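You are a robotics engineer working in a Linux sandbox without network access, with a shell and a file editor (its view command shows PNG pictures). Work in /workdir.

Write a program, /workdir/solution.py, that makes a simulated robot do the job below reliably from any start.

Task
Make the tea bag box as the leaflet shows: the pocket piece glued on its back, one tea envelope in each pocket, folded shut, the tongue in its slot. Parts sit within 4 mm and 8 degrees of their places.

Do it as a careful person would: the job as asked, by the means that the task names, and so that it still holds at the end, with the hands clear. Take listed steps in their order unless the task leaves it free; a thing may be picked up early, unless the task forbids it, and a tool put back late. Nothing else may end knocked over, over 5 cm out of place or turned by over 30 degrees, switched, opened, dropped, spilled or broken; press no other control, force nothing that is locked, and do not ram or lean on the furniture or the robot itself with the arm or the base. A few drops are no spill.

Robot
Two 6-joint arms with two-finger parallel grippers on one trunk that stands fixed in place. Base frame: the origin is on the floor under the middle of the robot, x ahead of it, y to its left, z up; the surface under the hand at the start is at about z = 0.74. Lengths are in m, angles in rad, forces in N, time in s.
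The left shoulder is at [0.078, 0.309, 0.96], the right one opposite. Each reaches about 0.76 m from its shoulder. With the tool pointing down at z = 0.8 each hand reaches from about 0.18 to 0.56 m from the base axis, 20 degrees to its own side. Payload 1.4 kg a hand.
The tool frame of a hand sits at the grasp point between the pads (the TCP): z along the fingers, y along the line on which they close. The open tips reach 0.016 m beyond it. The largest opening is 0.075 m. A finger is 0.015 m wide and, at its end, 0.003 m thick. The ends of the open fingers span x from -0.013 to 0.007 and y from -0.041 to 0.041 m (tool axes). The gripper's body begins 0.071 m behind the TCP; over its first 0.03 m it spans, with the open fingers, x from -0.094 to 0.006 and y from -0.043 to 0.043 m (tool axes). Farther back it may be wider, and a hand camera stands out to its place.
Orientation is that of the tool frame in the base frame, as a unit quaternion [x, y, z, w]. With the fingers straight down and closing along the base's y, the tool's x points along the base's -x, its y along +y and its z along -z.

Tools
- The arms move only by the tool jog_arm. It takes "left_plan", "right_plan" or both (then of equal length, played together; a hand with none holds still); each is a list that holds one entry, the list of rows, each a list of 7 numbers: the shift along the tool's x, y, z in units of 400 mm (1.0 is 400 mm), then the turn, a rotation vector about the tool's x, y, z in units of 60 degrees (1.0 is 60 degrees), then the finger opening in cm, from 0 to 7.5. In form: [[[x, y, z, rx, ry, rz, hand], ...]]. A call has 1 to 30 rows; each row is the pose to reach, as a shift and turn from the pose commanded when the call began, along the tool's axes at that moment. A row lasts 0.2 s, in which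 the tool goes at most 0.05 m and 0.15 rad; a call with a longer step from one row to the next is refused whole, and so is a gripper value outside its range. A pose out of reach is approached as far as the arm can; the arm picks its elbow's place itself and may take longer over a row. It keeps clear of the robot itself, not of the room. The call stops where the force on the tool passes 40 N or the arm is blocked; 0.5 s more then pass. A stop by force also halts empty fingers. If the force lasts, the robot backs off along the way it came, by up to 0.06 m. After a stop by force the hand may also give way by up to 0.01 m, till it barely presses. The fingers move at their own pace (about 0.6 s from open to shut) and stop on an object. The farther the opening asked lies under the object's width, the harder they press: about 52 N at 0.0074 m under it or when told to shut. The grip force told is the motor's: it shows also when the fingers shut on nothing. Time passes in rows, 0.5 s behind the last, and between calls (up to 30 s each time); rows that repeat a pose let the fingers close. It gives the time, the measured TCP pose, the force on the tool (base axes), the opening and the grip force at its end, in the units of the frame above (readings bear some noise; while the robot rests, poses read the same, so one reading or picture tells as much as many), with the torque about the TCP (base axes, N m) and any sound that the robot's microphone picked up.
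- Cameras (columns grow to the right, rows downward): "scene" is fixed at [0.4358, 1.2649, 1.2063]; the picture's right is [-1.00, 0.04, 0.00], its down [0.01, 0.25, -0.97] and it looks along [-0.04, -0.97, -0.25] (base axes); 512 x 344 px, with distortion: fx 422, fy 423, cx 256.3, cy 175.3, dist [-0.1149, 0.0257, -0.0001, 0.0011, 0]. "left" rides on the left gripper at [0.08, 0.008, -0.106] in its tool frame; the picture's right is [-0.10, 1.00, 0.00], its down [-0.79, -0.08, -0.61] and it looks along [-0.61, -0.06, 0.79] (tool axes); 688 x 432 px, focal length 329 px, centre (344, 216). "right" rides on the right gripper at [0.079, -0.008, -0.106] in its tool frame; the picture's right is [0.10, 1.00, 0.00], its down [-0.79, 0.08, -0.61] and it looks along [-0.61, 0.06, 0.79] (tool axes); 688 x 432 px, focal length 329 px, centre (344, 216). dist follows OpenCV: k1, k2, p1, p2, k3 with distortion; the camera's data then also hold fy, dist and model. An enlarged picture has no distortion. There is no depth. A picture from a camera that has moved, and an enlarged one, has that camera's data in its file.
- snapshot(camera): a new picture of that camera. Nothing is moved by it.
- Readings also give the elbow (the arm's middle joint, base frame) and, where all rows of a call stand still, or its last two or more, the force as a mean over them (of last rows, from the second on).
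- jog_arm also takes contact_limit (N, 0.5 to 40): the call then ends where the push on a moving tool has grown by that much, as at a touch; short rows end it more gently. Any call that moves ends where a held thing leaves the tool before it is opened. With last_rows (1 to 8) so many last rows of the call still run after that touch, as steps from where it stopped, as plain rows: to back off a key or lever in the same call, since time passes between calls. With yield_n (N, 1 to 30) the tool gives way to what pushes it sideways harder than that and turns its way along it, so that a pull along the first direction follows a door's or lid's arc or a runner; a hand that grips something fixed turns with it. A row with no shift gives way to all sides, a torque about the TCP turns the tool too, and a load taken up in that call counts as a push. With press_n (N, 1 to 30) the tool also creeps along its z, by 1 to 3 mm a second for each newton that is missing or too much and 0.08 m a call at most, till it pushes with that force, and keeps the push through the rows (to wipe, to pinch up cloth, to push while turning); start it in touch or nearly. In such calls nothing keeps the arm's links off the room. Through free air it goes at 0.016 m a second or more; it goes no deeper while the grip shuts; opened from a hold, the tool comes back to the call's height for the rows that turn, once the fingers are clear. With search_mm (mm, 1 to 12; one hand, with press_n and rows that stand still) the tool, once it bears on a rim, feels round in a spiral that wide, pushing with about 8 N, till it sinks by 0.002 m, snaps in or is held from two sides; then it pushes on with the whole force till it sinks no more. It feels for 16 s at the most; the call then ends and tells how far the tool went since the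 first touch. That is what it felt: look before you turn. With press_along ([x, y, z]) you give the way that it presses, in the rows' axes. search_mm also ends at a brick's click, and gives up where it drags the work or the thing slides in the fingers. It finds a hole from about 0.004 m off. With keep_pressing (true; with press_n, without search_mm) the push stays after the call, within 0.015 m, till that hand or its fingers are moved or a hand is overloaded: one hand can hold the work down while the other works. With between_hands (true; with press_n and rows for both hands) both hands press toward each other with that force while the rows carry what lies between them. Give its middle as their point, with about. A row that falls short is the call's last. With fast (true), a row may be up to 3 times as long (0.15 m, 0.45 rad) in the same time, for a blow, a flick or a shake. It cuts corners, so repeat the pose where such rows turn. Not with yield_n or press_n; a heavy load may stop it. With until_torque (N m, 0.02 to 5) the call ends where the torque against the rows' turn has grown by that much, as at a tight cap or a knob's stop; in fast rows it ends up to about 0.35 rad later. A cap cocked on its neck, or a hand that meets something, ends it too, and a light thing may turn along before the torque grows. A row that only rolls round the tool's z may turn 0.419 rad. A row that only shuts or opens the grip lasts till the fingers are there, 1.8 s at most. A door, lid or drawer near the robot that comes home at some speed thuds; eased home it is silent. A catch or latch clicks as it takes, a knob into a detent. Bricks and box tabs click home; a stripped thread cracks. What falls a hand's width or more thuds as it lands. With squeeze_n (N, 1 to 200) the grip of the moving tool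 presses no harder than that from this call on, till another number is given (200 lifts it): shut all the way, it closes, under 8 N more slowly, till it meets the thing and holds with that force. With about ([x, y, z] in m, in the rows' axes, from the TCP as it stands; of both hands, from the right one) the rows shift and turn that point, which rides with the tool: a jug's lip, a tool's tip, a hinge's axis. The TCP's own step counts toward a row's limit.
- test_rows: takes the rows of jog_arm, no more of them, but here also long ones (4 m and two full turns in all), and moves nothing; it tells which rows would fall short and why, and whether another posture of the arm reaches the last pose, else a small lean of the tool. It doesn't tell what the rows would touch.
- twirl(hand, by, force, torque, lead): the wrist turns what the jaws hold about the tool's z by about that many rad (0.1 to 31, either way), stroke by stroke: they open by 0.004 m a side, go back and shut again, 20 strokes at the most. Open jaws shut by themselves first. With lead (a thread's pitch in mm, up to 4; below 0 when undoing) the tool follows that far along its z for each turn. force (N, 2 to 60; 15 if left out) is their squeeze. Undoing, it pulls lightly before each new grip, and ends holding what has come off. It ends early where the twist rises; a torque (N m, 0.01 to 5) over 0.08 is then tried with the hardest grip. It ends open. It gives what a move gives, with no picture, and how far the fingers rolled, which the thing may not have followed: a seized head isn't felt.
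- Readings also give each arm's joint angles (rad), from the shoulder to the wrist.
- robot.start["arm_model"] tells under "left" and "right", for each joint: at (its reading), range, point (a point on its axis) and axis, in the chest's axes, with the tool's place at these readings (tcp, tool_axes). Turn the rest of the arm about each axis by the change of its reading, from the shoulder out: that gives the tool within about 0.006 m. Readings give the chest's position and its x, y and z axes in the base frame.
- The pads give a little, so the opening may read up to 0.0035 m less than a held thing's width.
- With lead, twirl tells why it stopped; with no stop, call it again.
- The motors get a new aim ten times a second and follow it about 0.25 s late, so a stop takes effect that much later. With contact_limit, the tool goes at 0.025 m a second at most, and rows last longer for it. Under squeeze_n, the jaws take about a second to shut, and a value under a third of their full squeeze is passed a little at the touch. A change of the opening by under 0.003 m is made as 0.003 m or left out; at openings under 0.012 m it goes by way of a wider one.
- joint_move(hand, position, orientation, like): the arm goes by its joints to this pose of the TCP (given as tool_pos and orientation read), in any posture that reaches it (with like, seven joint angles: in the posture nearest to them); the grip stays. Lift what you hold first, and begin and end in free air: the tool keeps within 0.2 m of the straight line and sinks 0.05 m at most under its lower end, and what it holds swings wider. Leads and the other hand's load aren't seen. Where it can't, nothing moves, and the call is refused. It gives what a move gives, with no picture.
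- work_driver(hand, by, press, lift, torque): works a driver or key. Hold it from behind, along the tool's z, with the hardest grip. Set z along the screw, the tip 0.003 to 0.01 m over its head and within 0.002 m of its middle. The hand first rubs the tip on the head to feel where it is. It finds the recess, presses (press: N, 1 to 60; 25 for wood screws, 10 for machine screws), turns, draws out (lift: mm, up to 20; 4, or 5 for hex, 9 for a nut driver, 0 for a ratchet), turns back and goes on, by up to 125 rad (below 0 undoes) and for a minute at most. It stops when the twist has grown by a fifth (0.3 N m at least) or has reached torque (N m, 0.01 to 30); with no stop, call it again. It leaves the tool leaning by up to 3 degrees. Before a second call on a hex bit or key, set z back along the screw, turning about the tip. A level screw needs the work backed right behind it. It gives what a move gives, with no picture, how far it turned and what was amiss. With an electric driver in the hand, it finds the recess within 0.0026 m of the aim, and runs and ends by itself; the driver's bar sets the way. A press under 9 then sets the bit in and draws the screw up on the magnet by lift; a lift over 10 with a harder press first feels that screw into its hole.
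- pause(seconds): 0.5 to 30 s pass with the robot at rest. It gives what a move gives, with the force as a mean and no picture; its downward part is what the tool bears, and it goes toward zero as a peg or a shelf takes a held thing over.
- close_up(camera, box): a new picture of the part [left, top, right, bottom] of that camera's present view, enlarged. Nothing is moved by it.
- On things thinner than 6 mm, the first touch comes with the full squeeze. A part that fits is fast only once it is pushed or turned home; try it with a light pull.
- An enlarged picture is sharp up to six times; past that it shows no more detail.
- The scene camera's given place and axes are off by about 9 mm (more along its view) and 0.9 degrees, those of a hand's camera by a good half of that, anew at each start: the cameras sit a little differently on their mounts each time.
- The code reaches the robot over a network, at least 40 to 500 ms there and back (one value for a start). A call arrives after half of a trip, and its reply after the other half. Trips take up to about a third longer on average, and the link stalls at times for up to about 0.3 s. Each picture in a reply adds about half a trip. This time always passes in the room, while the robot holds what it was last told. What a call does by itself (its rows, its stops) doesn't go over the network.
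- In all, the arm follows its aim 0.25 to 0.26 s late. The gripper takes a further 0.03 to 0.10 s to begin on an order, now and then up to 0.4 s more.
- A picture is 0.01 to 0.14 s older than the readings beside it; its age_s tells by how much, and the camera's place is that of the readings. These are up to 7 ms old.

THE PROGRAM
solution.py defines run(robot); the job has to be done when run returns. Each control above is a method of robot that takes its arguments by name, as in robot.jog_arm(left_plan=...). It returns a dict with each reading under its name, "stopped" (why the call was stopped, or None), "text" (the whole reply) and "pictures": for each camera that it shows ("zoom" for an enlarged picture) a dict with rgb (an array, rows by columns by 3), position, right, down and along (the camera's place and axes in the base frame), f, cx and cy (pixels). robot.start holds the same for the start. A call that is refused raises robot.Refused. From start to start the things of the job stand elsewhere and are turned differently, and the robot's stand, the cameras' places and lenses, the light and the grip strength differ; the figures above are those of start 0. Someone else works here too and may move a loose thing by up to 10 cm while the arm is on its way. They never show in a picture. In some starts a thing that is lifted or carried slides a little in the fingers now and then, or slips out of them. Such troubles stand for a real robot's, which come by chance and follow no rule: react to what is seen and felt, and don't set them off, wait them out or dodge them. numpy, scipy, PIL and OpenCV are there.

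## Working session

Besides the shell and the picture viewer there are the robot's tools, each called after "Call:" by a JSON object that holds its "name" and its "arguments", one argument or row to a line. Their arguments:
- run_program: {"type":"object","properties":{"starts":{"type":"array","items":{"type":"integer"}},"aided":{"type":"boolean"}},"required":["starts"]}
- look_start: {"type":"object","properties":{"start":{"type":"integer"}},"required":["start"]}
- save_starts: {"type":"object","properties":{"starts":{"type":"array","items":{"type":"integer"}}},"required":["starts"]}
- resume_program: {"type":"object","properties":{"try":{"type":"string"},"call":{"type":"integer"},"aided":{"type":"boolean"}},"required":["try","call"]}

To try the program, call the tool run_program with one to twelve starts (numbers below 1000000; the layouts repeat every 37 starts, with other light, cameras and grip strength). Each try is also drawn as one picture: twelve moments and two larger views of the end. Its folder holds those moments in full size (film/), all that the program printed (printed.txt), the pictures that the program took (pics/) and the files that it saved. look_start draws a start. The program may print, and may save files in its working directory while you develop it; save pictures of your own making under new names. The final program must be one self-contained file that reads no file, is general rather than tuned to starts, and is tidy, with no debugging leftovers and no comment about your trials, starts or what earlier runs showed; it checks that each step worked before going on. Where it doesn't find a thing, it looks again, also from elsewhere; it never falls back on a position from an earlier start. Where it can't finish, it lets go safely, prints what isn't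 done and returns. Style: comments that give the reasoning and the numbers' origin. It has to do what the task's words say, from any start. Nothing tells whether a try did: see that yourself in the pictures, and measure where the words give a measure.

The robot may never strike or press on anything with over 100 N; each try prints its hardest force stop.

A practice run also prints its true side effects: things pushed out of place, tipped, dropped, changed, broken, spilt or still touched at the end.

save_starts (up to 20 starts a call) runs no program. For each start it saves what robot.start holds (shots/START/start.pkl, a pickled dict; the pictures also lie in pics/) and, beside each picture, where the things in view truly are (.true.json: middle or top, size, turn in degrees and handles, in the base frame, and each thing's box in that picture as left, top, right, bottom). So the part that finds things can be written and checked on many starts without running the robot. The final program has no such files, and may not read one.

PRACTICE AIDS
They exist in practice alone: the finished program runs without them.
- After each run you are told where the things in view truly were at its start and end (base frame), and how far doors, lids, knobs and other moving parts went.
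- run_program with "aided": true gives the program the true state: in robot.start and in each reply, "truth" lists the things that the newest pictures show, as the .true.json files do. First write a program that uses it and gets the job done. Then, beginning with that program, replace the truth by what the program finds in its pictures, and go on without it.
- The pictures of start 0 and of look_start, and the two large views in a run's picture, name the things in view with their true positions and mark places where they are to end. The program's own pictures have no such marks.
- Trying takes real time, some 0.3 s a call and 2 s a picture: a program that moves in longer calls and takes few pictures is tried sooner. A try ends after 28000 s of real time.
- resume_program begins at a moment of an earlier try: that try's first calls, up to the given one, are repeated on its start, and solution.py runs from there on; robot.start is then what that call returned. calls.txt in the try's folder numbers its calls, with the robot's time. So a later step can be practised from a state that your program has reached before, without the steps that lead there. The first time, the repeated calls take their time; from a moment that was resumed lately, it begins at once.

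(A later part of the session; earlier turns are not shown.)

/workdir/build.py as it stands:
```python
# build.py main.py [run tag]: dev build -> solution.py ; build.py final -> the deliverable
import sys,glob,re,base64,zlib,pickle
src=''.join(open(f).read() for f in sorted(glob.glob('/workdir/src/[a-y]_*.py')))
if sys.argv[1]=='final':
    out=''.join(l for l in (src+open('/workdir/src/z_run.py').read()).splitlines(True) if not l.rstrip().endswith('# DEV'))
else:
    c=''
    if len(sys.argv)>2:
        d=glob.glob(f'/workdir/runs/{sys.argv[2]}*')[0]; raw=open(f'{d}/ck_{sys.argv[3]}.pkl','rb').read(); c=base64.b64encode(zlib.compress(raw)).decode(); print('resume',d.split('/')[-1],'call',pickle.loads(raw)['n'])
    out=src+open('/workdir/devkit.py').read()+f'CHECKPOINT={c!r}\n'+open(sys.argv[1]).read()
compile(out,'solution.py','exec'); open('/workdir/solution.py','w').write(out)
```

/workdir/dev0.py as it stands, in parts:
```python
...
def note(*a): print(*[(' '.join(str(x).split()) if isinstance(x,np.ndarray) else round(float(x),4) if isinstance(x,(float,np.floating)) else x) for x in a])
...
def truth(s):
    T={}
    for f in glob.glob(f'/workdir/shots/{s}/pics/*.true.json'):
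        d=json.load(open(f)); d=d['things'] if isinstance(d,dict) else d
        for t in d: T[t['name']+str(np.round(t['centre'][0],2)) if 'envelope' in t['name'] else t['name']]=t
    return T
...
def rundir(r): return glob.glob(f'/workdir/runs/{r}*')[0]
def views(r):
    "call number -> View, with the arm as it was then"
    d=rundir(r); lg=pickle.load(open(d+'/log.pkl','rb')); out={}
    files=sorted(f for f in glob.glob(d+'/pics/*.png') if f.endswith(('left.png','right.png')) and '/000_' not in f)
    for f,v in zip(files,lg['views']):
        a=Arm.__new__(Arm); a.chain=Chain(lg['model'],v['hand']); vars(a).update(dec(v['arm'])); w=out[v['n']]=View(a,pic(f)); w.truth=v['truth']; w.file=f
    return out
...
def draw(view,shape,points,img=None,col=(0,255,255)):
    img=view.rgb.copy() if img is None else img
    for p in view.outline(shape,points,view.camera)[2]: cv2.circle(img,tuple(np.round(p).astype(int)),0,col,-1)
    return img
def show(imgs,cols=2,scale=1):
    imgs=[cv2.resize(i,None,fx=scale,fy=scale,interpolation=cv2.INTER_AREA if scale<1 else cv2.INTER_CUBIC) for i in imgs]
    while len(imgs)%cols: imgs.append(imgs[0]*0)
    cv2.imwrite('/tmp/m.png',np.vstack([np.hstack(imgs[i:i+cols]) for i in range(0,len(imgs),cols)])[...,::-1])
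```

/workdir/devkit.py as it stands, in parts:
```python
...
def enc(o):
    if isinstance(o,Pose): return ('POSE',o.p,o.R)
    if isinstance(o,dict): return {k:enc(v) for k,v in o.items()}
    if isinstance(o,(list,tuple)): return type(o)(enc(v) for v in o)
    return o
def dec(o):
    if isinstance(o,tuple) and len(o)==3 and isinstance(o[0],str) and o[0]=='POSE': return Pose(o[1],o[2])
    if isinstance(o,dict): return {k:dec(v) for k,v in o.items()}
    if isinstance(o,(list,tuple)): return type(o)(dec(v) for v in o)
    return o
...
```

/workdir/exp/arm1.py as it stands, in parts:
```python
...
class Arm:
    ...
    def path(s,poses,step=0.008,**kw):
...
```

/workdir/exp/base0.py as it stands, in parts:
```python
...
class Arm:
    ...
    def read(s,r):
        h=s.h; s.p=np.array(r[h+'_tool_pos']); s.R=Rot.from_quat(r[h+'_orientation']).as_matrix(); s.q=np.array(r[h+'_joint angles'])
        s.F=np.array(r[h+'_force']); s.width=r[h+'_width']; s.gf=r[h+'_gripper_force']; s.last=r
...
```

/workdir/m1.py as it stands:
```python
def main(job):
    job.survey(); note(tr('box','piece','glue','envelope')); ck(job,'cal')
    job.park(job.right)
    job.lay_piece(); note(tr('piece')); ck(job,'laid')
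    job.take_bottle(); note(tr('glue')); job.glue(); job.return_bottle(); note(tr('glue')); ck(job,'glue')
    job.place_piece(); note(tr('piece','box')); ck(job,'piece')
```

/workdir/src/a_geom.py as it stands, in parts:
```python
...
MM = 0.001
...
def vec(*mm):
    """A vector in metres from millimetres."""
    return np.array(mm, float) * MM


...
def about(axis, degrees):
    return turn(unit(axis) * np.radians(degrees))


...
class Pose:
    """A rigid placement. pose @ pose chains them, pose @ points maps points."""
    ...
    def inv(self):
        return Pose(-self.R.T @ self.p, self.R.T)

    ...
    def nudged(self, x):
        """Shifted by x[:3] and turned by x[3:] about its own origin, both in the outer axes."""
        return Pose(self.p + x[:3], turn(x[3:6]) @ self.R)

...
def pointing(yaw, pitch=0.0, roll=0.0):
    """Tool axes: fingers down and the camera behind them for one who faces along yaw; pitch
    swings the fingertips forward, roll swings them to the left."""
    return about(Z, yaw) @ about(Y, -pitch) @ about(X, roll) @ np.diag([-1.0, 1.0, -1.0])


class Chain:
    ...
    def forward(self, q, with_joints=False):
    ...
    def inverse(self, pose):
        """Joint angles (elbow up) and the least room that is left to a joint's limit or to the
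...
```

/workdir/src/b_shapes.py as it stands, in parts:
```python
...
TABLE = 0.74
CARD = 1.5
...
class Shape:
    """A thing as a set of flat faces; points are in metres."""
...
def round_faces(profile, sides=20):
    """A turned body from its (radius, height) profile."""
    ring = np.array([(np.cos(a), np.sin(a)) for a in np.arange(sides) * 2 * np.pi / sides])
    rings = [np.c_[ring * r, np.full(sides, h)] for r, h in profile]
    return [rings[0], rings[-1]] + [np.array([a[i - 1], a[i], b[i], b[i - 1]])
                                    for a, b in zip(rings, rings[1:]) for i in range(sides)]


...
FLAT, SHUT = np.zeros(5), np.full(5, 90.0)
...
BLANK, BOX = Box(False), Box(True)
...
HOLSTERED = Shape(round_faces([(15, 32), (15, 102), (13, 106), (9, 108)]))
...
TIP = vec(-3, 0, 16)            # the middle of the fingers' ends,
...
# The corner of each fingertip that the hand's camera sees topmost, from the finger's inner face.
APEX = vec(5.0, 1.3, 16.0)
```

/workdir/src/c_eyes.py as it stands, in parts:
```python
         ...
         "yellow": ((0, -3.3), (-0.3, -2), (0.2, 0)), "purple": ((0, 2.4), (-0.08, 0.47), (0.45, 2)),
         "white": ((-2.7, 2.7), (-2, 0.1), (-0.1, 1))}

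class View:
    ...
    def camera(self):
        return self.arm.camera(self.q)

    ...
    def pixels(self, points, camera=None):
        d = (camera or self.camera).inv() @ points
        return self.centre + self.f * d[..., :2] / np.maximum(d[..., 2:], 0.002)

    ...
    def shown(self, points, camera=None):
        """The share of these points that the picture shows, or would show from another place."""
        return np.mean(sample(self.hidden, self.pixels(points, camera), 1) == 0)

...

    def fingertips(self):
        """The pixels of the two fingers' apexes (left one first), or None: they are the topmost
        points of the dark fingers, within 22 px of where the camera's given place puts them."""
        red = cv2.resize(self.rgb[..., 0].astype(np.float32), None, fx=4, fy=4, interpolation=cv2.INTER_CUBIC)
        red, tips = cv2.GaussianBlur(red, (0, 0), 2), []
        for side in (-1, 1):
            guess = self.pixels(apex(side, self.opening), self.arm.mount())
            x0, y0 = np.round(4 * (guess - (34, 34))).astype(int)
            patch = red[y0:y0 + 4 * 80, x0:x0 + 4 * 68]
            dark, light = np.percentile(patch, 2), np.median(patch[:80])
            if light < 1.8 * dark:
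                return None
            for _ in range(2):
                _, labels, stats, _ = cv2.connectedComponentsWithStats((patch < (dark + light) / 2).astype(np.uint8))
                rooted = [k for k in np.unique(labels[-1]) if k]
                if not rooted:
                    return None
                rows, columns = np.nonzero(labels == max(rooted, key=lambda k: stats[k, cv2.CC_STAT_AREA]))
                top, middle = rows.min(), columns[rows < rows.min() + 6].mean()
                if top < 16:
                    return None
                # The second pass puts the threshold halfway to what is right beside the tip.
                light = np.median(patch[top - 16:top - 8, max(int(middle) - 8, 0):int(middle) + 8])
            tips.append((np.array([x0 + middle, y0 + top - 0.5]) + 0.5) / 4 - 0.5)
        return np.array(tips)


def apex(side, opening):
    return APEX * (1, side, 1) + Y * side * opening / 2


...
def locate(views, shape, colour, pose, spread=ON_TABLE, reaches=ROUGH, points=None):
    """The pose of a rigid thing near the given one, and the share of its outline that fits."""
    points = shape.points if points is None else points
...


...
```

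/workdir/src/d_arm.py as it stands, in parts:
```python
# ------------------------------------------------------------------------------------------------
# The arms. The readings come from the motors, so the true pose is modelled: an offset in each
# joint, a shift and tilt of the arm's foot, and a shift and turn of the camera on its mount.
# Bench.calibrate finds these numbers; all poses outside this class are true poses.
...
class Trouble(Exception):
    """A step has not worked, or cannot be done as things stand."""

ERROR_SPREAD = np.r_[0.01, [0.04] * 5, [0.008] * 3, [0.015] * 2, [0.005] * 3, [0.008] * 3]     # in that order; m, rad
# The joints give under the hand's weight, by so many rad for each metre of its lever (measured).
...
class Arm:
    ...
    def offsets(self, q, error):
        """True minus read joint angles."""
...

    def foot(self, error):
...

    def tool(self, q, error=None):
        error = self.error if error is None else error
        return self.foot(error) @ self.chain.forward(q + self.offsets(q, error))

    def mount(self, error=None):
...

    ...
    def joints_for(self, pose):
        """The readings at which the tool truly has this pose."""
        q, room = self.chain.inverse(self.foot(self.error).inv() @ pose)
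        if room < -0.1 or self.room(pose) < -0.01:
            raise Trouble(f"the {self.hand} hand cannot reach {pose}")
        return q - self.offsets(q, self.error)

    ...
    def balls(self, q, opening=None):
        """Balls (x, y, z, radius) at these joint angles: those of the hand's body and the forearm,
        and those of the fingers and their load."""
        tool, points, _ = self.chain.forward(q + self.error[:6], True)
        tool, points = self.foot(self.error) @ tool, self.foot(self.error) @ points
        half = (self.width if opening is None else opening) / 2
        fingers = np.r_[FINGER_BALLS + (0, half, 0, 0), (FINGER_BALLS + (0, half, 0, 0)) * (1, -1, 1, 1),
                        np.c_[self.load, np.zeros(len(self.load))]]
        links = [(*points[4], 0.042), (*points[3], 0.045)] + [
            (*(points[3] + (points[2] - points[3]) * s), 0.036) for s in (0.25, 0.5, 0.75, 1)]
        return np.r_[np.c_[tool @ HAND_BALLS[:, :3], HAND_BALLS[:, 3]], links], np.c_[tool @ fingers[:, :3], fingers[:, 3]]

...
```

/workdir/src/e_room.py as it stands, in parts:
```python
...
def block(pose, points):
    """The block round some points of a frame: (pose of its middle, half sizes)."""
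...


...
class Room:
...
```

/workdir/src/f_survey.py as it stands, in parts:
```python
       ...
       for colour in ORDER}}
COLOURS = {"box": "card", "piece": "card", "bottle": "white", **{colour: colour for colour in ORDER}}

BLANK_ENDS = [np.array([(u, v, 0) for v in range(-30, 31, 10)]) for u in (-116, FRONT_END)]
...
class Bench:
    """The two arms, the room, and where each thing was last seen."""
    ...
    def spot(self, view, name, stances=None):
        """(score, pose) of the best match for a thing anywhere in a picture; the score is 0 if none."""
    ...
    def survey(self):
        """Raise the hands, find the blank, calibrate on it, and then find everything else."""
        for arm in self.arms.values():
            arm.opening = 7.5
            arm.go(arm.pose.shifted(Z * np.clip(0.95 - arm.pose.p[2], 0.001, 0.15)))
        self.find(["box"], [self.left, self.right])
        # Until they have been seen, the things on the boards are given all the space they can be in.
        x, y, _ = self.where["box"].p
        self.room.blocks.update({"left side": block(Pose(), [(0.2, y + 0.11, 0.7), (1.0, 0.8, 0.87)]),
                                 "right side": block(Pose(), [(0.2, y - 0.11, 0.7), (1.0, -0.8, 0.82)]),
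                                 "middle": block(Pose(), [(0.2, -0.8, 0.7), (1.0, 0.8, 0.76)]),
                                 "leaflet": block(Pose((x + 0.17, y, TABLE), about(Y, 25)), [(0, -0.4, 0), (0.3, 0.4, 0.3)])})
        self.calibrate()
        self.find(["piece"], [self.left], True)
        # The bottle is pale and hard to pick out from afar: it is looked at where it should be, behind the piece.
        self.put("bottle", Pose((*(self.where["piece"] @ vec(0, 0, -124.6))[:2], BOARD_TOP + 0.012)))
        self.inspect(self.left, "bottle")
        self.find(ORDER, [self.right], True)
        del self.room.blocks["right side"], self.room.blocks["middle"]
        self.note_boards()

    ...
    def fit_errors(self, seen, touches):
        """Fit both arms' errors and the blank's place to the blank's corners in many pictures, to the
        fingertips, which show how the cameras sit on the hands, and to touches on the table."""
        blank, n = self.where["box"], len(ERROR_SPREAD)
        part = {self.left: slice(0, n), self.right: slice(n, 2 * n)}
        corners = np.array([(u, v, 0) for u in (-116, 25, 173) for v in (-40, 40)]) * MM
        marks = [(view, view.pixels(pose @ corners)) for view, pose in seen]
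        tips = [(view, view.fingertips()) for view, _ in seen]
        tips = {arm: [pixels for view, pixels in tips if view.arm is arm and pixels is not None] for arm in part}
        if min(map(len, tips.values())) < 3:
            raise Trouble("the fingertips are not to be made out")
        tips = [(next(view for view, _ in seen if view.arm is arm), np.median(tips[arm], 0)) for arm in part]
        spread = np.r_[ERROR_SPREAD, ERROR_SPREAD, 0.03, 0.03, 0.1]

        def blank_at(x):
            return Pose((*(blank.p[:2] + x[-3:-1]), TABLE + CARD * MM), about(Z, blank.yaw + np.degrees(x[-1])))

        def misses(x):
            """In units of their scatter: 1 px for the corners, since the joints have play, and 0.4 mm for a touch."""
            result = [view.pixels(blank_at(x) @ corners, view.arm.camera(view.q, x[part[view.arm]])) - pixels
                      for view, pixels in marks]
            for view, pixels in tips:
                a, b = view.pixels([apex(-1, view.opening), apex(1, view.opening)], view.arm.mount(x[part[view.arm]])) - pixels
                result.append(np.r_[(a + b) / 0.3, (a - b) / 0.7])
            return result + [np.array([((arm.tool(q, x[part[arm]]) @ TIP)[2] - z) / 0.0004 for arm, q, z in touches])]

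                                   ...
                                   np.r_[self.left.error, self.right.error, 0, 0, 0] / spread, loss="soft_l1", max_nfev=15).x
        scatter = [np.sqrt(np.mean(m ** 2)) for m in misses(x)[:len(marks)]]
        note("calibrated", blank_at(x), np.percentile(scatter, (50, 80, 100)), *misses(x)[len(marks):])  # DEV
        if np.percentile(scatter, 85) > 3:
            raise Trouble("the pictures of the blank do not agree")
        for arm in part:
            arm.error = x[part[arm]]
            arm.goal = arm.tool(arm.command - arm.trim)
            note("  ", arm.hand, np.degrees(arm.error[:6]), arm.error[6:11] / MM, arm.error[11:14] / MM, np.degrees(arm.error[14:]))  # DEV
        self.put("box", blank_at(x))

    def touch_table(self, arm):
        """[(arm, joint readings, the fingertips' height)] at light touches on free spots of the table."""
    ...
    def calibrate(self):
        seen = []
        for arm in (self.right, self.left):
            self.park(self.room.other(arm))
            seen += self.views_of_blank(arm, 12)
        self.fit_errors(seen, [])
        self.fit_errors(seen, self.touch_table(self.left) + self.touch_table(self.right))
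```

```bash
cd /workdir && cat > /tmp/a.py <<'E'
exec(open('/workdir/dev0.py').read())
lg=pickle.load(open(rundir('025')+'/log.pkl','rb'))
for n,name,kw,r in lg['log']:
    if 97<=n<=167 and name=='jog_arm':
        h='left' if 'left_plan' in kw else 'right'
        print(n,h,len(kw[h+'_plan'][0]),np.round(np.array(r[h+'_tool_pos'])*1000,1),r[h+'_force'],r[h+'_width'])
E
python3 /tmp/a.py
```

```text
97 right 1 [ 269.3 -331.7  983.5] [-1.6, -0.1, 0.0] 0.0749
98 left 5 [280.   33.8 807.6] [0.0, -0.3, 1.3] 0.0029
99 left 3 [280.1  33.3 767.3] [0.1, -0.4, 0.3] 0.0029
100 left 1 [279.6  33.6 765.6] [-0.6, 0.1, 1.4] 0.0029
101 left 1 [279.2  33.7 763.8] [0.1, -0.5, 0.4] 0.0029
102 left 1 [278.7  34.3 761.6] [-0.6, 1.9, 0.8] 0.0029
103 left 1 [278.9  34.  760.2] [-1.7, 0.9, 0.9] 0.0029
104 left 1 [279.   33.7 758.2] [-1.7, 0.8, 0.4] 0.0029
105 left 1 [279.   33.7 758. ] [-0.9, 0.0, 4.1] 0.0029
106 left 1 [278.9  33.7 757.7] [-1.5, 1.4, 6.0] 0.0029
107 left 3 [279.6  33.9 804.1] [0.2, 0.4, -1.2] 0.0029
108 left 1 [279.7  33.8 804.1] [-0.3, 0.0, -0.8] 0.0029
109 left 3 [279.6  32.9 766.4] [0.4, -0.5, 1.0] 0.0029
110 left 1 [279.3  33.6 764.3] [0.2, 0.5, 0.1] 0.0029
111 left 1 [279.2  34.  763.4] [0.0, 1.1, 1.1] 0.0029
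112 left 1 [279.3  33.8 761.6] [-0.6, 0.3, 1.0] 0.0029
113 left 1 [278.6  34.4 759.9] [-0.9, 0.9, 1.2] 0.0029
114 left 1 [279.1  34.  758.1] [-1.3, 0.9, 2.5] 0.0029
115 left 1 [279.   33.9 758. ] [-1.1, 1.1, 3.3] 0.0029
116 left 1 [278.9  34.  757.6] [-1.0, 1.6, 7.9] 0.0029
117 left 3 [278.7  34.7 803.6] [-0.2, 0.2, -1.0] 0.0029
118 left 1 [279.   34.4 804. ] [0.1, -1.0, -1.1] 0.0029
119 left 3 [279.   33.2 765.9] [-0.7, -0.3, 0.9] 0.0029
120 left 1 [279.3  33.9 764.1] [-0.2, 0.5, 0.5] 0.0029
121 left 1 [278.9  34.2 763.3] [0.2, 0.5, 1.4] 0.0029
122 left 1 [278.6  34.2 761.2] [-0.1, -0.7, 0.0] 0.0029
123 left 1 [278.8  33.9 760.2] [0.1, -0.6, 1.9] 0.0029
124 left 1 [278.8  34.1 758.3] [-1.6, 2.5, 2.8] 0.0029
125 left 1 [278.7  34.1 758.2] [-0.6, 0.9, 3.6] 0.0029
126 left 1 [278.4  34.2 757.7] [-0.1, 0.8, 8.1] 0.0029
127 left 3 [279.6  33.4 804.2] [-0.4, 0.4, -1.2] 0.0029
128 left 14 [274.8 325.9 977.5] [0.6, 0.1, 0.6] 0.0749
129 right 15 [302.    0.3 811.8] [0.0, 0.3, 1.2] 0.0029
130 right 3 [301.8  -0.1 770.2] [0.2, 0.4, 0.7] 0.0029
131 right 1 [301.3  -0.6 768.8] [0.2, 0.7, 1.1] 0.0029
132 right 1 [300.9  -0.8 767. ] [0.3, -0.1, 0.4] 0.0029
133 right 1 [301.7  -0.7 765.2] [0.0, 0.8, 0.5] 0.0029
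134 right 1 [301.2  -0.5 764.5] [0.2, 0.6, 1.3] 0.0029
135 right 1 [301.2  -0.4 762.5] [-1.1, -0.8, 1.1] 0.0029
136 right 1 [301.3  -0.2 761. ] [0.1, -0.3, 0.7] 0.0029
137 right 1 [301.   -0.5 759.3] [-0.7, 0.8, 0.9] 0.0029
138 right 1 [301.2  -0.8 757.7] [-1.3, -1.4, 2.4] 0.0029
139 right 1 [301.   -0.6 757.4] [-2.0, -1.9, 4.0] 0.0029
140 right 1 [300.9  -0.6 757.2] [-2.1, -1.8, 6.5] 0.0029
141 right 3 [301.4  -0.5 808.9] [0.0, -0.2, -1.4] 0.0029
142 right 3 [381.7 -20.2 810.8] [-3.4, -2.8, -0.1] 0.0029
143 right 3 [382.1 -20.4 771.2] [1.2, 1.4, 0.5] 0.0029
144 right 1 [381.7 -20.3 769.2] [-0.1, -0.2, 0.2] 0.0029
145 right 1 [381.4 -20.3 767.9] [-1.4, -0.9, 1.5] 0.0029
146 right 1 [381.5 -19.9 766.2] [-0.6, -0.3, 1.2] 0.0029
147 right 1 [381.3 -19.6 764.4] [0.2, 0.5, 0.3] 0.0029
148 right 1 [381.3 -19.6 762.8] [0.0, 0.4, 1.7] 0.0029
149 right 1 [381.  -20.2 761.1] [0.4, 0.4, 0.2] 0.0029
150 right 1 [380.7 -20.1 760.1] [-1.6, -1.5, 1.8] 0.0029
151 right 1 [380.7 -19.7 758.3] [0.9, -0.3, 2.1] 0.0029
152 right 1 [380.8 -19.7 757.8] [-1.5, -1.1, 3.3] 0.0029
153 right 1 [380.8 -19.7 757.4] [-0.3, -0.8, 4.8] 0.0029
154 right 3 [380.2 -20.5 807.6] [0.7, 0.6, -0.6] 0.0029
155 right 2 [321.5 -21.6 809. ] [1.9, 1.7, -0.5] 0.0029
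156 right 3 [321.3 -19.9 770.4] [0.5, 1.0, 0.2] 0.0029
157 right 1 [320.9 -20.1 768.7] [0.3, -0.2, 1.9] 0.0029
158 right 1 [321.  -20.1 767. ] [0.1, 0.6, 0.7] 0.0029
159 right 1 [320.8 -20.  765.1] [-0.2, -0.2, 1.2] 0.0029
160 right 1 [320.8 -19.7 763.5] [0.5, 0.6, 1.1] 0.0029
161 right 1 [320.9 -19.6 762.6] [-0.5, 0.4, 0.4] 0.0029
162 right 1 [320.9 -19.5 761.4] [-0.3, 0.2, 1.0] 0.0029
163 right 1 [321.  -19.5 760.1] [-0.2, -0.2, 0.9] 0.0029
164 right 1 [320.8 -20.2 757.7] [-1.1, -1.5, 2.1] 0.0029
165 right 1 [320.9 -19.9 757.3] [-1.0, -0.7, 1.9] 0.0029
166 right 1 [320.8 -19.8 757.3] [-1.9, -1.4, 5.8] 0.0029
167 right 3 [320.  -20.4 807.5] [0.2, 1.4, -0.8] 0.0029
```

```bash
cd /workdir && python3 - <<'E'
import re
s=open('src/c_eyes.py').read()
a=s.index('    def fingertips(self):'); b=s.index('def apex(side')
new='''
def fingertips(views):
    """The pixels of the two fingers' apexes (left one first) in pictures taken with one opening. They
    are the topmost points of what is dark in nearly all of them, within 22 px of their given place."""
    red = np.percentile([view.rgb[..., 0] for view in views], 70, axis=0).astype(np.float32)
    red, tips = cv2.GaussianBlur(cv2.resize(red, None, fx=4, fy=4, interpolation=cv2.INTER_CUBIC), (0, 0), 2), []
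    for side in (-1, 1):
        guess = views[0].pixels(apex(side, views[0].opening), views[0].arm.given_mount)
        x0, y0 = np.round(4 * (guess - (34, 40))).astype(int)
        patch = red[y0:y0 + 4 * 86, x0:x0 + 4 * 68]
        dark, light = np.percentile(patch, 2), np.median(patch[:40])
        _, labels, stats, _ = cv2.connectedComponentsWithStats((patch < (dark + light) / 2).astype(np.uint8))
        rooted = [k for k in np.unique(labels[-1]) if k]
        if light < 1.5 * dark or not rooted:
            raise Trouble("the fingertips are not to be made out")
        rows, columns = np.nonzero(labels == max(rooted, key=lambda k: stats[k, cv2.CC_STAT_AREA]))
        top, middle = rows.min(), columns[rows < rows.min() + 6].mean()
        tips.append((np.array([x0 + middle, y0 + top - 0.5]) + 0.5) / 4 - 0.5)
    return np.array(tips)


'''
open('src/c_eyes.py','w').write(s[:a]+new+s[b:])
E
cat > /tmp/a.py <<'E'
exec(open('/workdir/dev0.py').read())
for r in ['025','023_start0','023_start9','023_start3']:
    V=views(r)
    for h in ('left','right'):
        vs=[v for v in V.values() if v.arm.hand==h][:14]
        t=fingertips(vs); g=vs[0].pixels([apex(-1,vs[0].opening),apex(1,vs[0].opening)],vs[0].arm.given_mount)
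        print(r,h,len(vs),np.round(t.ravel(),1),np.round((t-g).ravel(),1),round(vs[0].f,1),round(np.linalg.norm(t[0]-t[1])/np.linalg.norm(g[0]-g[1]),4))
E
python3 /tmp/a.py
```

```text
025 left 14 [265.9 187.5 440.6 172.5] [11.6  4.   7.6  4.3] 329.4 0.9776
025 right 13 [259.8 165.2 435.6 180.5] [ 4.1 -8.5  2.5 -8.1] 329.4 0.9915
023_start0 left 14 [265.9 187.5 440.6 172.5] [11.6  4.   7.7  4.3] 329.4 0.978
023_start0 right 14 [259.8 165.2 435.7 180.5] [ 4.1 -8.5  2.5 -8.1] 329.4 0.9914
023_start9 left 14 [240.3 184.5 427.8 166.8] [-15.6  -0.9  -5.2  -3.8] 329.4 1.0597
023_start9 right 14 [242.2 172.2 430.2 186.8] [-8.6  1.3  0.8  0.6] 329.4 1.0518
023_start3 left 14 [260.3 192.  427.4 176.8] [ 3.7  6.4 -8.   6.2] 329.4 0.9351
023_start3 right 14 [259.7 175.5 431.2 188.8] [8.1 4.7 1.2 3.3] 329.4 0.9607
```

```bash
cd /workdir && ls runs | tail -22; cat > /tmp/cal.py <<'E'
exec(open('/workdir/dev0.py').read())
def getseen(r):
    fn=f'/tmp/seen_{r}.pkl'
    V=views(r); 
    tt=[t for v in V.values() if v.truth for t in (v.truth['things'] if isinstance(v.truth,dict) else v.truth) if t['name']=='tea bag box'][0]
    blank=Pose((*tt['centre'][:2],TABLE+CARD*MM),about(Z,tt['yaw']-90))
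    if os.path.exists(fn): P=dec(pickle.load(open(fn,'rb')))
    else:
        P={}
        for n,v in V.items():
            if np.any(v.arm.error): continue
            job=Bench.__new__(Bench); job.where={}; job.angles=FLAT; job.glued=False; job.room=Room({})
            score,pose=job.spot(v,'box')
            if score>0.5:
                pose,share=locate([v],BLANK,'card',pose,(0.02,0.02,0.02,0.05,0.05,0.1))
                if share>0.8 and min(v.shown(pose@(e*MM)) for e in BLANK_ENDS)>0.4: P[n]=pose
        pickle.dump(enc(P),open(fn,'wb'))
    return V,P,blank
E
cat > /tmp/a.py <<'E'
exec(open('/tmp/cal.py').read())
corners = np.array([(u, v, 0) for u in (-116, 25, 173) for v in (-40, 40)]) * MM
for r in ['025','023_start9','023_start3']:
    V,P,blank=getseen(r)
    for h in('left','right'):
        vs=[(V[n],V[n].pixels(p@corners)) for n,p in P.items() if V[n].arm.hand==h]
        tips=fingertips([v for v,_ in vs]); arm=vs[0][0].arm
        for fs in (1e-6,0.02):
          for wt in (0,1):
            spread=np.r_[ERROR_SPREAD,0.03,0.03,0.1,fs]
            def misses(x):
                B=blank.nudged(np.r_[x[17:19],0,0,0,x[19]]); res=[]
                for v,px in vs:
                    res.append((v.pixels(B@corners,arm.camera(v.q,x[:17]))-v.centre)*(1+x[20])+v.centre-px)
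                a,b=(v.pixels([apex(-1,v.opening),apex(1,v.opening)],arm.mount(x[:17]))-v.centre)*(1+x[20])+v.centre-tips
                return res+[np.r_[(a+b)/0.3,wt*(a-b)/0.3]],a-b
            x=spread*least_squares(lambda s:np.concatenate([m.ravel() for m in misses(s*spread)[0]]+[s]),np.zeros(21)).x
            m,sep=misses(x)
            tz=[(arm.tool(arm.chain.inverse(Pose((xx,0,0.758),pointing(-40*np.sign(arm.chain.base[1]))))[0],x[:17])@TIP)[2]*1000 for xx in(0.28,0.38)]
            note(r,h,len(vs),'f',x[20]*100,'rms',np.sqrt(np.mean(np.array(m[:-1])**2)),'sep',sep,'mount',x[11:14]*1000,'B',x[17:19]*1000,'tipz',np.array(tz))
E
python3 /tmp/a.py
```

```text
010_start0
011_start0
012_start0
013_start0
014_start0
015_start0
016_start0
017_start0
018_start0
019_start0
019_start9
020_start0
020_start9
021_start0
021_start9
022_start0
022_start9
023_start0
023_start3
023_start9
024_start0
025_start0
025 left 13 f -0.0 rms 0.6166 sep [ 1.84 -0.05] mount [ 5.3 -3.09 -2.7 ] B [-0.84 -0.47] tipz [740. 739.66]
025 left 13 f -0.0 rms 0.6617 sep [ 0.59 -0.11] mount [ 4.53 -3.13 -1.94] B [-0.47 -0.95] tipz [740.39 740.17]
025 left 13 f -0.2819 rms 0.6156 sep [1.43 0.08] mount [ 4.88 -3.08 -2.05] B [-0.85 -0.46] tipz [740.04 739.69]
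025 left 13 f -0.7966 rms 0.633 sep [ 0.2 -0. ] mount [ 3.85 -3.18 -0.61] B [-0.73 -0.59] tipz [740.27 739.94]
025 right 13 f 0.0 rms 0.555 sep [5.4 1.25] mount [ 0.27 -0.86 -7.16] B [-2.71 8.28] tipz [737.23 737.24]
025 right 13 f -0.0 rms 0.8883 sep [1.67 0.25] mount [-2.03 -1.07 -4.66] B [-1.62 10.34] tipz [738.77 739.07]
025 right 13 f 0.1474 rms 0.5529 sep [5.6 1.31] mount [ 0.46 -0.88 -7.5 ] B [-2.74 8.26] tipz [737.26 737.29]
025 right 13 f -1.9864 rms 0.7714 sep [0.77 0.11] mount [-3.42 -0.65 -1.32] B [-1.85 9.48] tipz [737.56 737.54]
023_start9 left 12 f 0.0 rms 0.7494 sep [ 9.68 -1.2 ] mount [-1.15 4.41 0.49] B [17.64 2.76] tipz [738.08 737.74]
023_start9 left 12 f 0.0 rms 1.1717 sep [ 1.18 -0.17] mount [-6.03 3.07 5.08] B [21.09 -1.65] tipz [742.8 742.45]
023_start9 left 12 f 1.2162 rms 0.6773 sep [10.21 -1.49] mount [-0.17 4.59 -1.46] B [18.05 2.61] tipz [738.21 738.2 ]
023_start9 left 12 f 0.3954 rms 1.1638 sep [ 1.22 -0.18] mount [-5.83 3.11 4.55] B [21.3 -1.81] tipz [742.94 742.7 ]
023_start9 right 12 f -0.0 rms 0.6643 sep [ 2.4 -1.75] mount [-2.64 0.18 4.79] B [-4.61 3.11] tipz [740.82 740.51]
023_start9 right 12 f -0.0 rms 0.7205 sep [ 0.45 -0.1 ] mount [-3.6 0.79 5.71] B [-4.61 3.68] tipz [742.42 741.95]
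023_start9 right 12 f -0.2941 rms 0.6601 sep [ 1.94 -1.8 ] mount [-3.01 0.2 5.43] B [-4.62 3.14] tipz [740.76 740.43]
023_start9 right 12 f -0.904 rms 0.6848 sep [ 0.16 -0.14] mount [-4.07 0.79 7.1 ] B [-4.61 3.38] tipz [741.19 740.73]
023_start3 left 13 f 0.0 rms 0.4489 sep [2.51 0.05] mount [ 7.58 3.87 -8.86] B [10.37 2.39] tipz [738.12 738.81]
023_start3 left 13 f -0.0 rms 0.55 sep [ 0.75 -0.14] mount [ 6.38 3.61 -7.72] B [11.53 2.82] tipz [738.11 739.13]
023_start3 left 13 f 0.1328 rms 0.4463 sep [2.69 0.02] mount [ 7.78 3.88 -9.17] B [10.34 2.34] tipz [738.16 738.85]
023_start3 left 13 f -0.969 rms 0.5248 sep [ 0.34 -0.04] mount [ 5.56 3.55 -6.05] B [11.17 3.03] tipz [737.8 738.66]
023_start3 right 14 f 0.0 rms 0.7119 sep [ 3.64 -1.81] mount [ 6.34 -3.25 -6.01] B [ 2.69 -1.24] tipz [739.02 739.56]
023_start3 right 14 f -0.0 rms 0.829 sep [ 0.88 -0.02] mount [ 5.33 -2.13 -4.07] B [ 4.26 -0.28] tipz [739.9 740.1]
023_start3 right 14 f 0.4592 rms 0.7033 sep [ 4.28 -1.54] mount [ 6.99 -3.31 -7.13] B [ 2.61 -1.19] tipz [738.99 739.55]
023_start3 right 14 f -0.7936 rms 0.8155 sep [ 0.55 -0.11] mount [ 4.59 -2. -2.8 ] B [ 3.88 -0.93] tipz [739.67 740. ]
```

```bash
cd /workdir && python3 - <<'E'
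s=open('src/d_arm.py').read()
s=s.replace('''# The arms. The readings come from the motors, so the true pose is modelled: an offset in each
# joint, a shift and tilt of the arm's foot, and a shift and turn of the camera on its mount.''','''# The arms. The readings come from the motors, so the true pose is modelled: an offset in each joint,
# a shift and tilt of the arm's foot, a shift and turn of the camera on its mount, a shift of the hand.''')
s=s.replace("[0.005] * 3, [0.008] * 3]     # in that order; m, rad","[0.005] * 3, [0.008] * 3, 0.0015, 0.0015, 0.004]")
s=s.replace("return self.foot(error) @ self.chain.forward(q + self.offsets(q, error))","return self.foot(error) @ self.chain.forward(q + self.offsets(q, error)) @ Pose(error[17:])")
s=s.replace("[11:])","[11:17])")
s=s.replace("self.chain.inverse(self.foot(self.error).inv() @ pose)","self.chain.inverse(self.foot(self.error).inv() @ pose @ Pose(-self.error[17:]))")
s=s.replace("tool, points = self.foot(self.error) @ tool, self.foot(self.error) @ points","tool, points = self.foot(self.error) @ tool @ Pose(self.error[17:]), self.foot(self.error) @ points")
open('src/d_arm.py','w').write(s)
s=open('src/b_shapes.py').read()
s=s.replace("APEX = vec(5.0, 1.3, 16.0)","APEX = vec(5.0, 1.7, 16.0)")
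open('src/b_shapes.py','w').write(s)
s=open('src/f_survey.py').read()
a=s.index("        tips = [(view, view.fingertips())"); b=s.index("        spread = np.r_[ERROR_SPREAD, ERROR_SPREAD")
s=s[:a]+"""        tips = [(views[0], fingertips(views)) for views in ([view for view, _ in seen if view.arm is arm] for arm in part)]
"""+s[b:]
s=s.replace("(a - b) / 0.7])","(a - b) / 0.5])")
s=s.replace("np.degrees(arm.error[14:]))","np.degrees(arm.error[14:17]), arm.error[17:] / MM)")
s=s.replace("""        self.fit_errors(seen, self.touch_table(self.left) + self.touch_table(self.right))""","""        touches = self.touch_table(self.left) + self.touch_table(self.right)
        note("touch misses", np.array([(arm.tool(q) @ TIP)[2] - z for arm, q, z in touches]) / MM)  # DEV
        self.fit_errors(seen, touches)""")
s=s.replace("""block(Pose(), [(0.2, y + 0.11, 0.7), (1.0, 0.8, 0.87)]),""","""block(Pose(), [(0.2, y + 0.11, 0.7), (1.0, 0.8, 0.87)]),""")
open('src/f_survey.py','w').write(s)
E
cat > /tmp/a.py <<'E'
exec(open('/workdir/dev0.py').read())
V=views('025')
v=V[174]
c=v.colours
show([v.rgb,np.clip(np.dstack([128+200*c[...,0],128+0*c[...,0],128+200*c[...,1]]),0,255).astype(np.uint8)],2)
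E
sed -i 's/vars(a).update(dec(v\[.arm.\]));/vars(a).update(dec(v["arm"])); a.error=np.r_[a.error,np.zeros(20-len(a.error))];/' dev0.py; python3 /tmp/a.py
```

```text
(no output)
```

View /tmp/m.png

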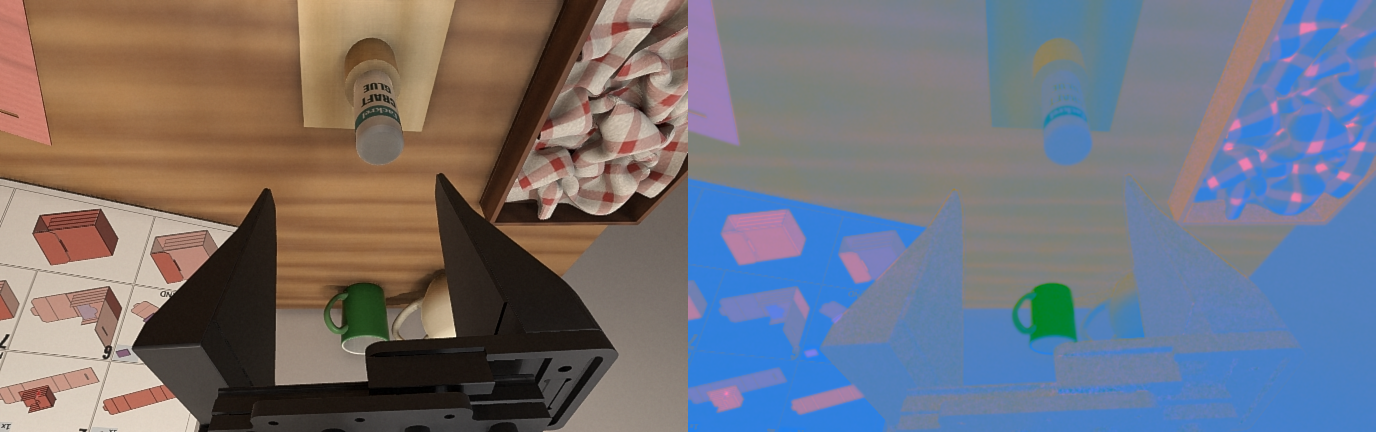

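```bash
cd /workdir && cat > /tmp/a.py <<'E'
exec(open('/workdir/dev0.py').read())
V=views('025')
v=V[174]
c=cv2.blur(v.colours,(3,3))
for nm,(x,y) in dict(top=(380,145),upper=(380,130),band=(365,118),label=(392,100),low=(375,80),low2=(358,85),holder=(370,52),holderside=(350,65),board=(325,80),board2=(410,80),table=(330,150)).items(): print(nm,c[y,x],v.rgb[y,x])
ims=[]
for w in [(-2.7,2.7),(0,7),(-2,6)]:
    t=v.colours@np.float32(w); ims.append(np.dstack([np.clip(t*100+50,0,255).astype(np.uint8)]*3)[:220,270:490])
ims.append(draw(v,HOLSTERED,Pose((0.5234,0.3351,0.7602))@HOLSTERED.points)[:220,270:490])
show(ims,4,1.7)
E
python3 /tmp/a.py
```

```text
top [-0.23  0.28] [115 106  97]
upper [-0.24  0.31] [123 116 108]
band [-0.33  0.15] [42 48 33]
label [-0.18  0.19] [66 55 41]
low [-0.13  0.16] [139 116  92]
low2 [-0.09  0.11] [124  98  73]
holder [ 0.02 -0.13] [110  76  42]
holderside [ 0.05 -0.16] [111  75  40]
board [-0.07 -0.01] [142 111  72]
board2 [-0.21  0.12] [159 138 102]
table [ 0.02 -0.02] [142 100  66]
```

View /tmp/m.png

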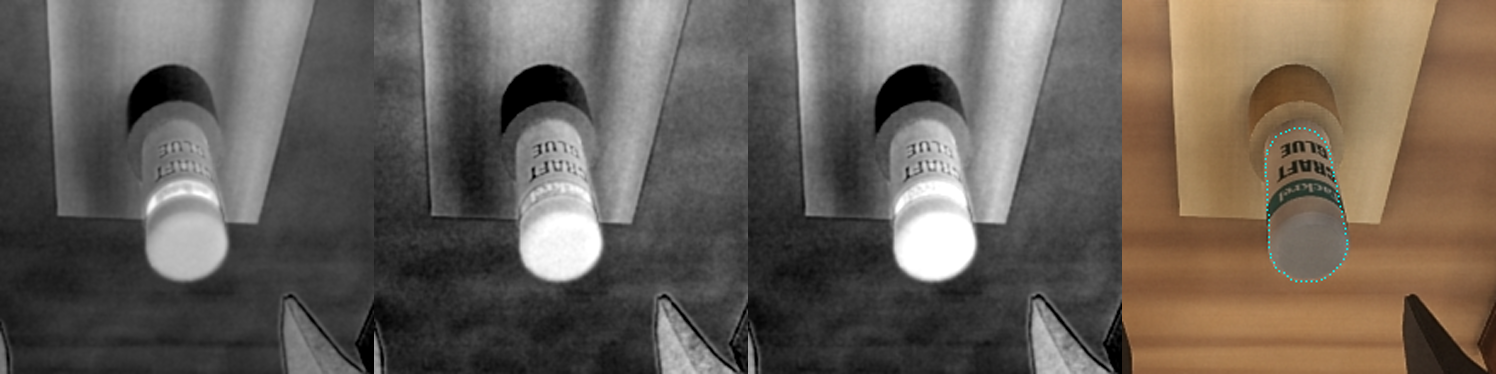

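```bash
cd /workdir && python3 - <<'E'
s=open('src/c_eyes.py').read()
s=s.replace('''"white": ((-2.7, 2.7), (-2, 0.1), (-0.1, 1))}''','''"white": ((-2.7, 2.7), (-2, 0.1), (-0.1, 1)), "bottle": ((-1.2, 5.5), (-2, 0.1), (0, 1)),
         "holder": ((1.5, -9), (-0.05, -0.4), (0.25, 0))}''')
open('src/c_eyes.py','w').write(s)
s=open('src/f_survey.py').read()
s=s.replace('"bottle": "white"','"bottle": "bottle"')
open('src/f_survey.py','w').write(s)
E
cat > /tmp/a.py <<'E'
exec(open('/workdir/dev0.py').read())
V=views('025')
v=V[174]
print(locate([v],HOLSTERED,'bottle',Pose((0.526,0.322,0.760))))
for r in (20,21,22,23,24):
  H=Shape(round_faces([(r,0),(r,42)]))
  print(r,locate([v],H,'holder',Pose((0.526,0.322,0.748))))
E
python3 /tmp/a.py; python3 build.py m1.py
```

```text
(([523.  335.3 760.4] mm, [ 0.   0.  -4.4] deg), np.float64(0.5769230769230769))
20 (([516.8 335.5 748.3] mm, [-0.   0.  -3.5] deg), np.float64(0.45588235294117646))
21 (([517.8 334.7 748.1] mm, [-0.  -0.  -1.5] deg), np.float64(0.56))
22 (([519.  334.8 748.1] mm, [ 0.  -0.   0.8] deg), np.float64(0.5263157894736842))
23 (([520.3 334.9 747.8] mm, [-0.  -0.   3.7] deg), np.float64(0.5064935064935064))
24 (([521.5 335.1 747.8] mm, [-0.  -0.   2.9] deg), np.float64(0.4025974025974026))
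```

Call:
{"name": "run_program", "arguments": {
  "starts": [0],
  "aided": true
}}

```text
start 0: the program ran to its end; ended at 389 s after 287 calls; force stops 0; side effects: none; picture: runs/026_start0/film.png
truly, at the start (base frame, m): tea bag box middle [0.435, 0.03, 0.741], turned 63.0 degrees; pleated pocket piece middle [0.379, 0.334, 0.792], turned -93.0 degrees; tea envelope middle [0.486, -0.25, 0.782], turned -110.0 degrees; tea envelope middle [0.318, -0.187, 0.782], turned -110.0 degrees; tea envelope middle [0.402, -0.218, 0.782], turned -110.0 degrees; sachet board middle [0.402, -0.218, 0.753], turned -110.0 degrees; tea bag box bottom middle [0.493, 0.001, 0.741], turned to 0.0 degrees (shut 90.0, open 0.0); tea bag box top middle [0.376, 0.06, 0.741], turned to 0.0 degrees (shut 90.0, open 0.0); craft glue middle [0.521, 0.326, 0.814], turned -93.0 degrees; glue board middle [0.436, 0.331, 0.765], turned -93.0 degrees; tea bag box front middle [0.549, -0.028, 0.741], turned to 0.0 degrees (shut 90.0, open 0.0); tea bag box flap middle [0.345, 0.075, 0.741], turned to 0.0 degrees (shut 90.0, open 0.0); tea bag box tongue middle [0.327, 0.084, 0.741], turned to 0.0 degrees (shut 90.0, open 0.0); tea towel middle [0.576, 0.567, 0.761], its own corners [[0.457, 0.638, 0.747], [0.457, 0.482, 0.759], [0.693, 0.496, 0.747], [0.693, 0.637, 0.747]], 32% lying open; linen tray middle [0.575, 0.565, 0.76], turned -90.0 degrees; leaflet middle [0.764, -0.067, 0.873], turned -110.0 degrees
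truly, at the end (base frame, m): tea bag box middle [0.435, 0.03, 0.741], turned 63.0 degrees; pleated pocket piece middle [0.342, 0.213, 0.758], turned -178.0 degrees; tea envelope middle [0.486, -0.25, 0.782], turned -110.0 degrees; tea envelope middle [0.318, -0.187, 0.782], turned -110.0 degrees; tea envelope middle [0.402, -0.218, 0.782], turned -110.0 degrees; craft glue middle [0.521, 0.326, 0.814], turned -94.0 degrees; glue board middle [0.436, 0.331, 0.765], turned -93.0 degrees; tea towel middle [0.576, 0.567, 0.761], its own corners [[0.457, 0.638, 0.747], [0.457, 0.482, 0.759], [0.693, 0.496, 0.747], [0.693, 0.637, 0.747]], 32% lying open; linen tray middle [0.575, 0.565, 0.76], turned -90.0 degrees; sachet board middle [0.402, -0.218, 0.753], turned -110.0 degrees; tea bag box top middle [0.376, 0.06, 0.741], turned to 0.2 degrees (shut 90.0, open 0.0); tea bag box flap middle [0.345, 0.075, 0.741], turned to -0.0 degrees (shut 90.0, open 0.0); tea bag box bottom middle [0.493, 0.001, 0.741], turned to 0.1 degrees (shut 90.0, open 0.0); tea bag box front middle [0.549, -0.028, 0.741], turned to -0.0 degrees (shut 90.0, open 0.0); teapot lid middle [0.896, 0.497, 0.869], turned -70.0 degrees; mug middle [0.92, 0.32, 0.787], turned -120.0 degrees
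truly, parts that move: tea bag box bottom turns from 90 (shut) to 0 (open) degrees: 0 at the start, 0 to 0.1 on the way, 0.1 at the end; tea bag box top turns from 90 (shut) to 0 (open) degrees: 0 at the start, 0 to 0.2 on the way, 0.2 at the end; tea bag box front turns from 90 (shut) to 0 (open) degrees: 0 at the start, 0 to 0 on the way, -0 at the end; tea bag box flap turns from 90 (shut) to 0 (open) degrees: 0 at the start, 0 to 0 on the way, -0 at the end; tea bag box tongue turns from 90 (shut) to 0 (open) degrees: 0 at the start, 0 to 0 on the way, 0 at the end
```

```bash
cd /workdir && cat runs/026*/out.txt | grep -v ' spot \| view ' | cut -c1-330
```

```text
#103 t160 calibrated ([433.   33.9 741.5] mm, [  0.    0.  -26.4] deg) [0.54 0.82 0.98] [-0.09 0.01 -2.23 0.14] [-0.02 2.86 1.6 0.97] []
#103 t160    left [-0.14 0.25 -0.68 0.71 -0.26 -2.43] [-1.05 3.83 1.11 3.55 -3.8 ] [ 4.29 -3.43 -2.25] [ 0.12 -0.14 0.15] [ 0.09 -0.14 -0.99]
#103 t160    right [-0.17 -0.36 0.06 -0.34 -1.99 1.83] [ 0.83 -4.02 -1.57 -0.87 -3.57] [-1.04 -1.05 -5.15] [ 0.09 -0.01 0.08] [ 0.85 -0.26 -0.01]
#167 t236 touch misses [ 2.89 2.98 3.1 0.09 -0.04 -0.02]
#167 t236 calibrated ([434.5  35.2 741.5] mm, [  0.    0.  -26.6] deg) [0.46 0.69 1.14] [ 0.02 -0.06 14.25 -0.22] [ 0.09 -0.19 11.07 1.7 ] [-0.01 0.22 0.5 0.12 1.27 0.14]
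#167 t236    left [-0.19 1.36 -1.69 1.51 -0.48 -4.7 ] [ -1.77 8.23 0.74 8.18 -22.58] [ 8.83 -1.99 -7.81] [ 0.4 -0.49 0.53] [ 0.46 -3.62 1.47]
#167 t236    right [-0.27 -0. -0.21 -0.89 -3.98 4.13] [ 1.48 -8.51 -4.29 1.65 -15.89] [ 1.87 -1.01 -8.28] [ 0.17 -0.44 0.12] [-0.13 -1.43 -0.4 ]
#171 t246   ease look at the bottle 1.9144
#175 t251   sight bottle 0.5181 ([523.6 332.3 760.5] mm, [-0.1  0.  10. ] deg) [0.14 7.21 0.49]
#182 t260 box=[435.  30. 741.]/63.0/0 piece=[379. 334. 792.]/-93.0/90 envelope=[ 486. -250.  782.]/-110.0/90 envelope=[ 318. -187.  782.]/-110.0/90 envelope=[ 402. -218.  782.]/-110.0/90 glue=[521. 326. 814.]/-93.0/0
#182 t260 == checkpoint cal
#183 t261   ease take the piece 1.3646
#188 t268   sight piece 0.9585 ([393.2 340.7 798. ] mm, [-123.8    5.2  124.1] deg) [-6.2 3.89 -0.97]
#197 t276   sight piece 0.8971 ([393.7 340.3 797.3] mm, [-124.1    4.8  124.1] deg) [ 0.51 -0.31 -0.76]
#203 t283   shut on piece 0.0677 7.6 [-0.7 1.4 -0.2]
#204 t285   ease lay the piece down 1.1755
#204 t285   lay ([339.3 220.9 740. ] mm, [ 0.   0.  90.5] deg) 10
#207 t292   held piece 1.0 ([-19.   -0.   24.4] mm, [-163.1   -1.1  -75.8] deg) [ 0.42 -0.02 0.74] [-0.25 -0. 0.44]
#213 t300   sight piece 0.9653 ([338.7 224.6 747.7] mm, [-0.2 -0.2 89.8] deg) [-0.59 3.68 7.67]
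#213 t300 piece=[342. 213. 758.]/-178.0/0
#213 t300 == checkpoint laid
#213 t300   ease take the bottle 2.1653
#216 t306   sight bottle 0.5983 ([516.6 334.  764. ] mm, [ 0.4  0.1 21.3] deg) [-7.01 1.74 3.46]
#224 t314   sight bottle 0.5725 ([517.2 334.5 764.6] mm, [ 0.4  0.2 23.7] deg) [0.68 0.49 0.66]
#230 t324   shut on bottle 0.0292 12.1 [ 0.4 0.1 -0.6]
#238 t332   held bottle 0.7449 ([34.6  0.6 68.1] mm, [  -8.1 -159.1    1.6] deg) [-6.48 0.63 -2.45] [-0.23 -9.33 0.1 ]
#238 t332 glue=[521. 326. 859.]/-93.0/0
#242 t337   held bottle 0.5426 ([33.3  0.5 70.1] mm, [  -8.1 -159.9    2. ] deg) [-1.29 -0.1 2.03] [-0.29 -0.78 0.09]
#242 t337   sight box 1.0 ([431.   41.7 744.1] mm, [ -0.1  -0.1 -28.9] deg) [-3.48 6.51 2.55]
#251 t349   bead [ 25.91 -17.93 2.43] [-2.7 1.8 0. ]
#262 t362   bead [25.61 17.31 2.56] [-3.3 2.1 -0.3]
#270 t370   held bottle 0.8163 ([36.1  0.4 69. ] mm, [  -8.1 -158.2    1.7] deg) [ 2.81 -0.11 -1.14] [ 0.24 1.73 -0.08]
#283 t384   home [-1.06 0.21 -3.7 ] [ 0.3 0.7 10.6]
#287 t389   sight bottle 0.4766 ([520.9 333.7 760.1] mm, [ 0.3  0.  26.4] deg) [ 3.77 -1.14 -4.47]
#287 t389 CRASH Traceback (most recent call last):
  File "solution.py", line 1429, in run
    try: main(job)
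         ~~~~^^^^^
  File "solution.py", line 1437, in main
    job.take_bottle(); note(tr('glue')); job.glue(); job.return_bottle(); note(tr('glue')); ck(job,'glue')
                                                     ~~~~~~~~~~~~~~~~~^^
  File "solution.py", line 1336, in return_bottle
    self.sight(self.look(arm), "bottle")
    ~~~~~~~~~~^^^^^^^^^^^^^^^^^^^^^^^^^^
  File "solution.py", line 948, in sight
    raise Trouble(f"the {name} is not where it was")
<run_path>.Trouble: the bottle is not where it was

#287 t389 end cpu 27.8132
```

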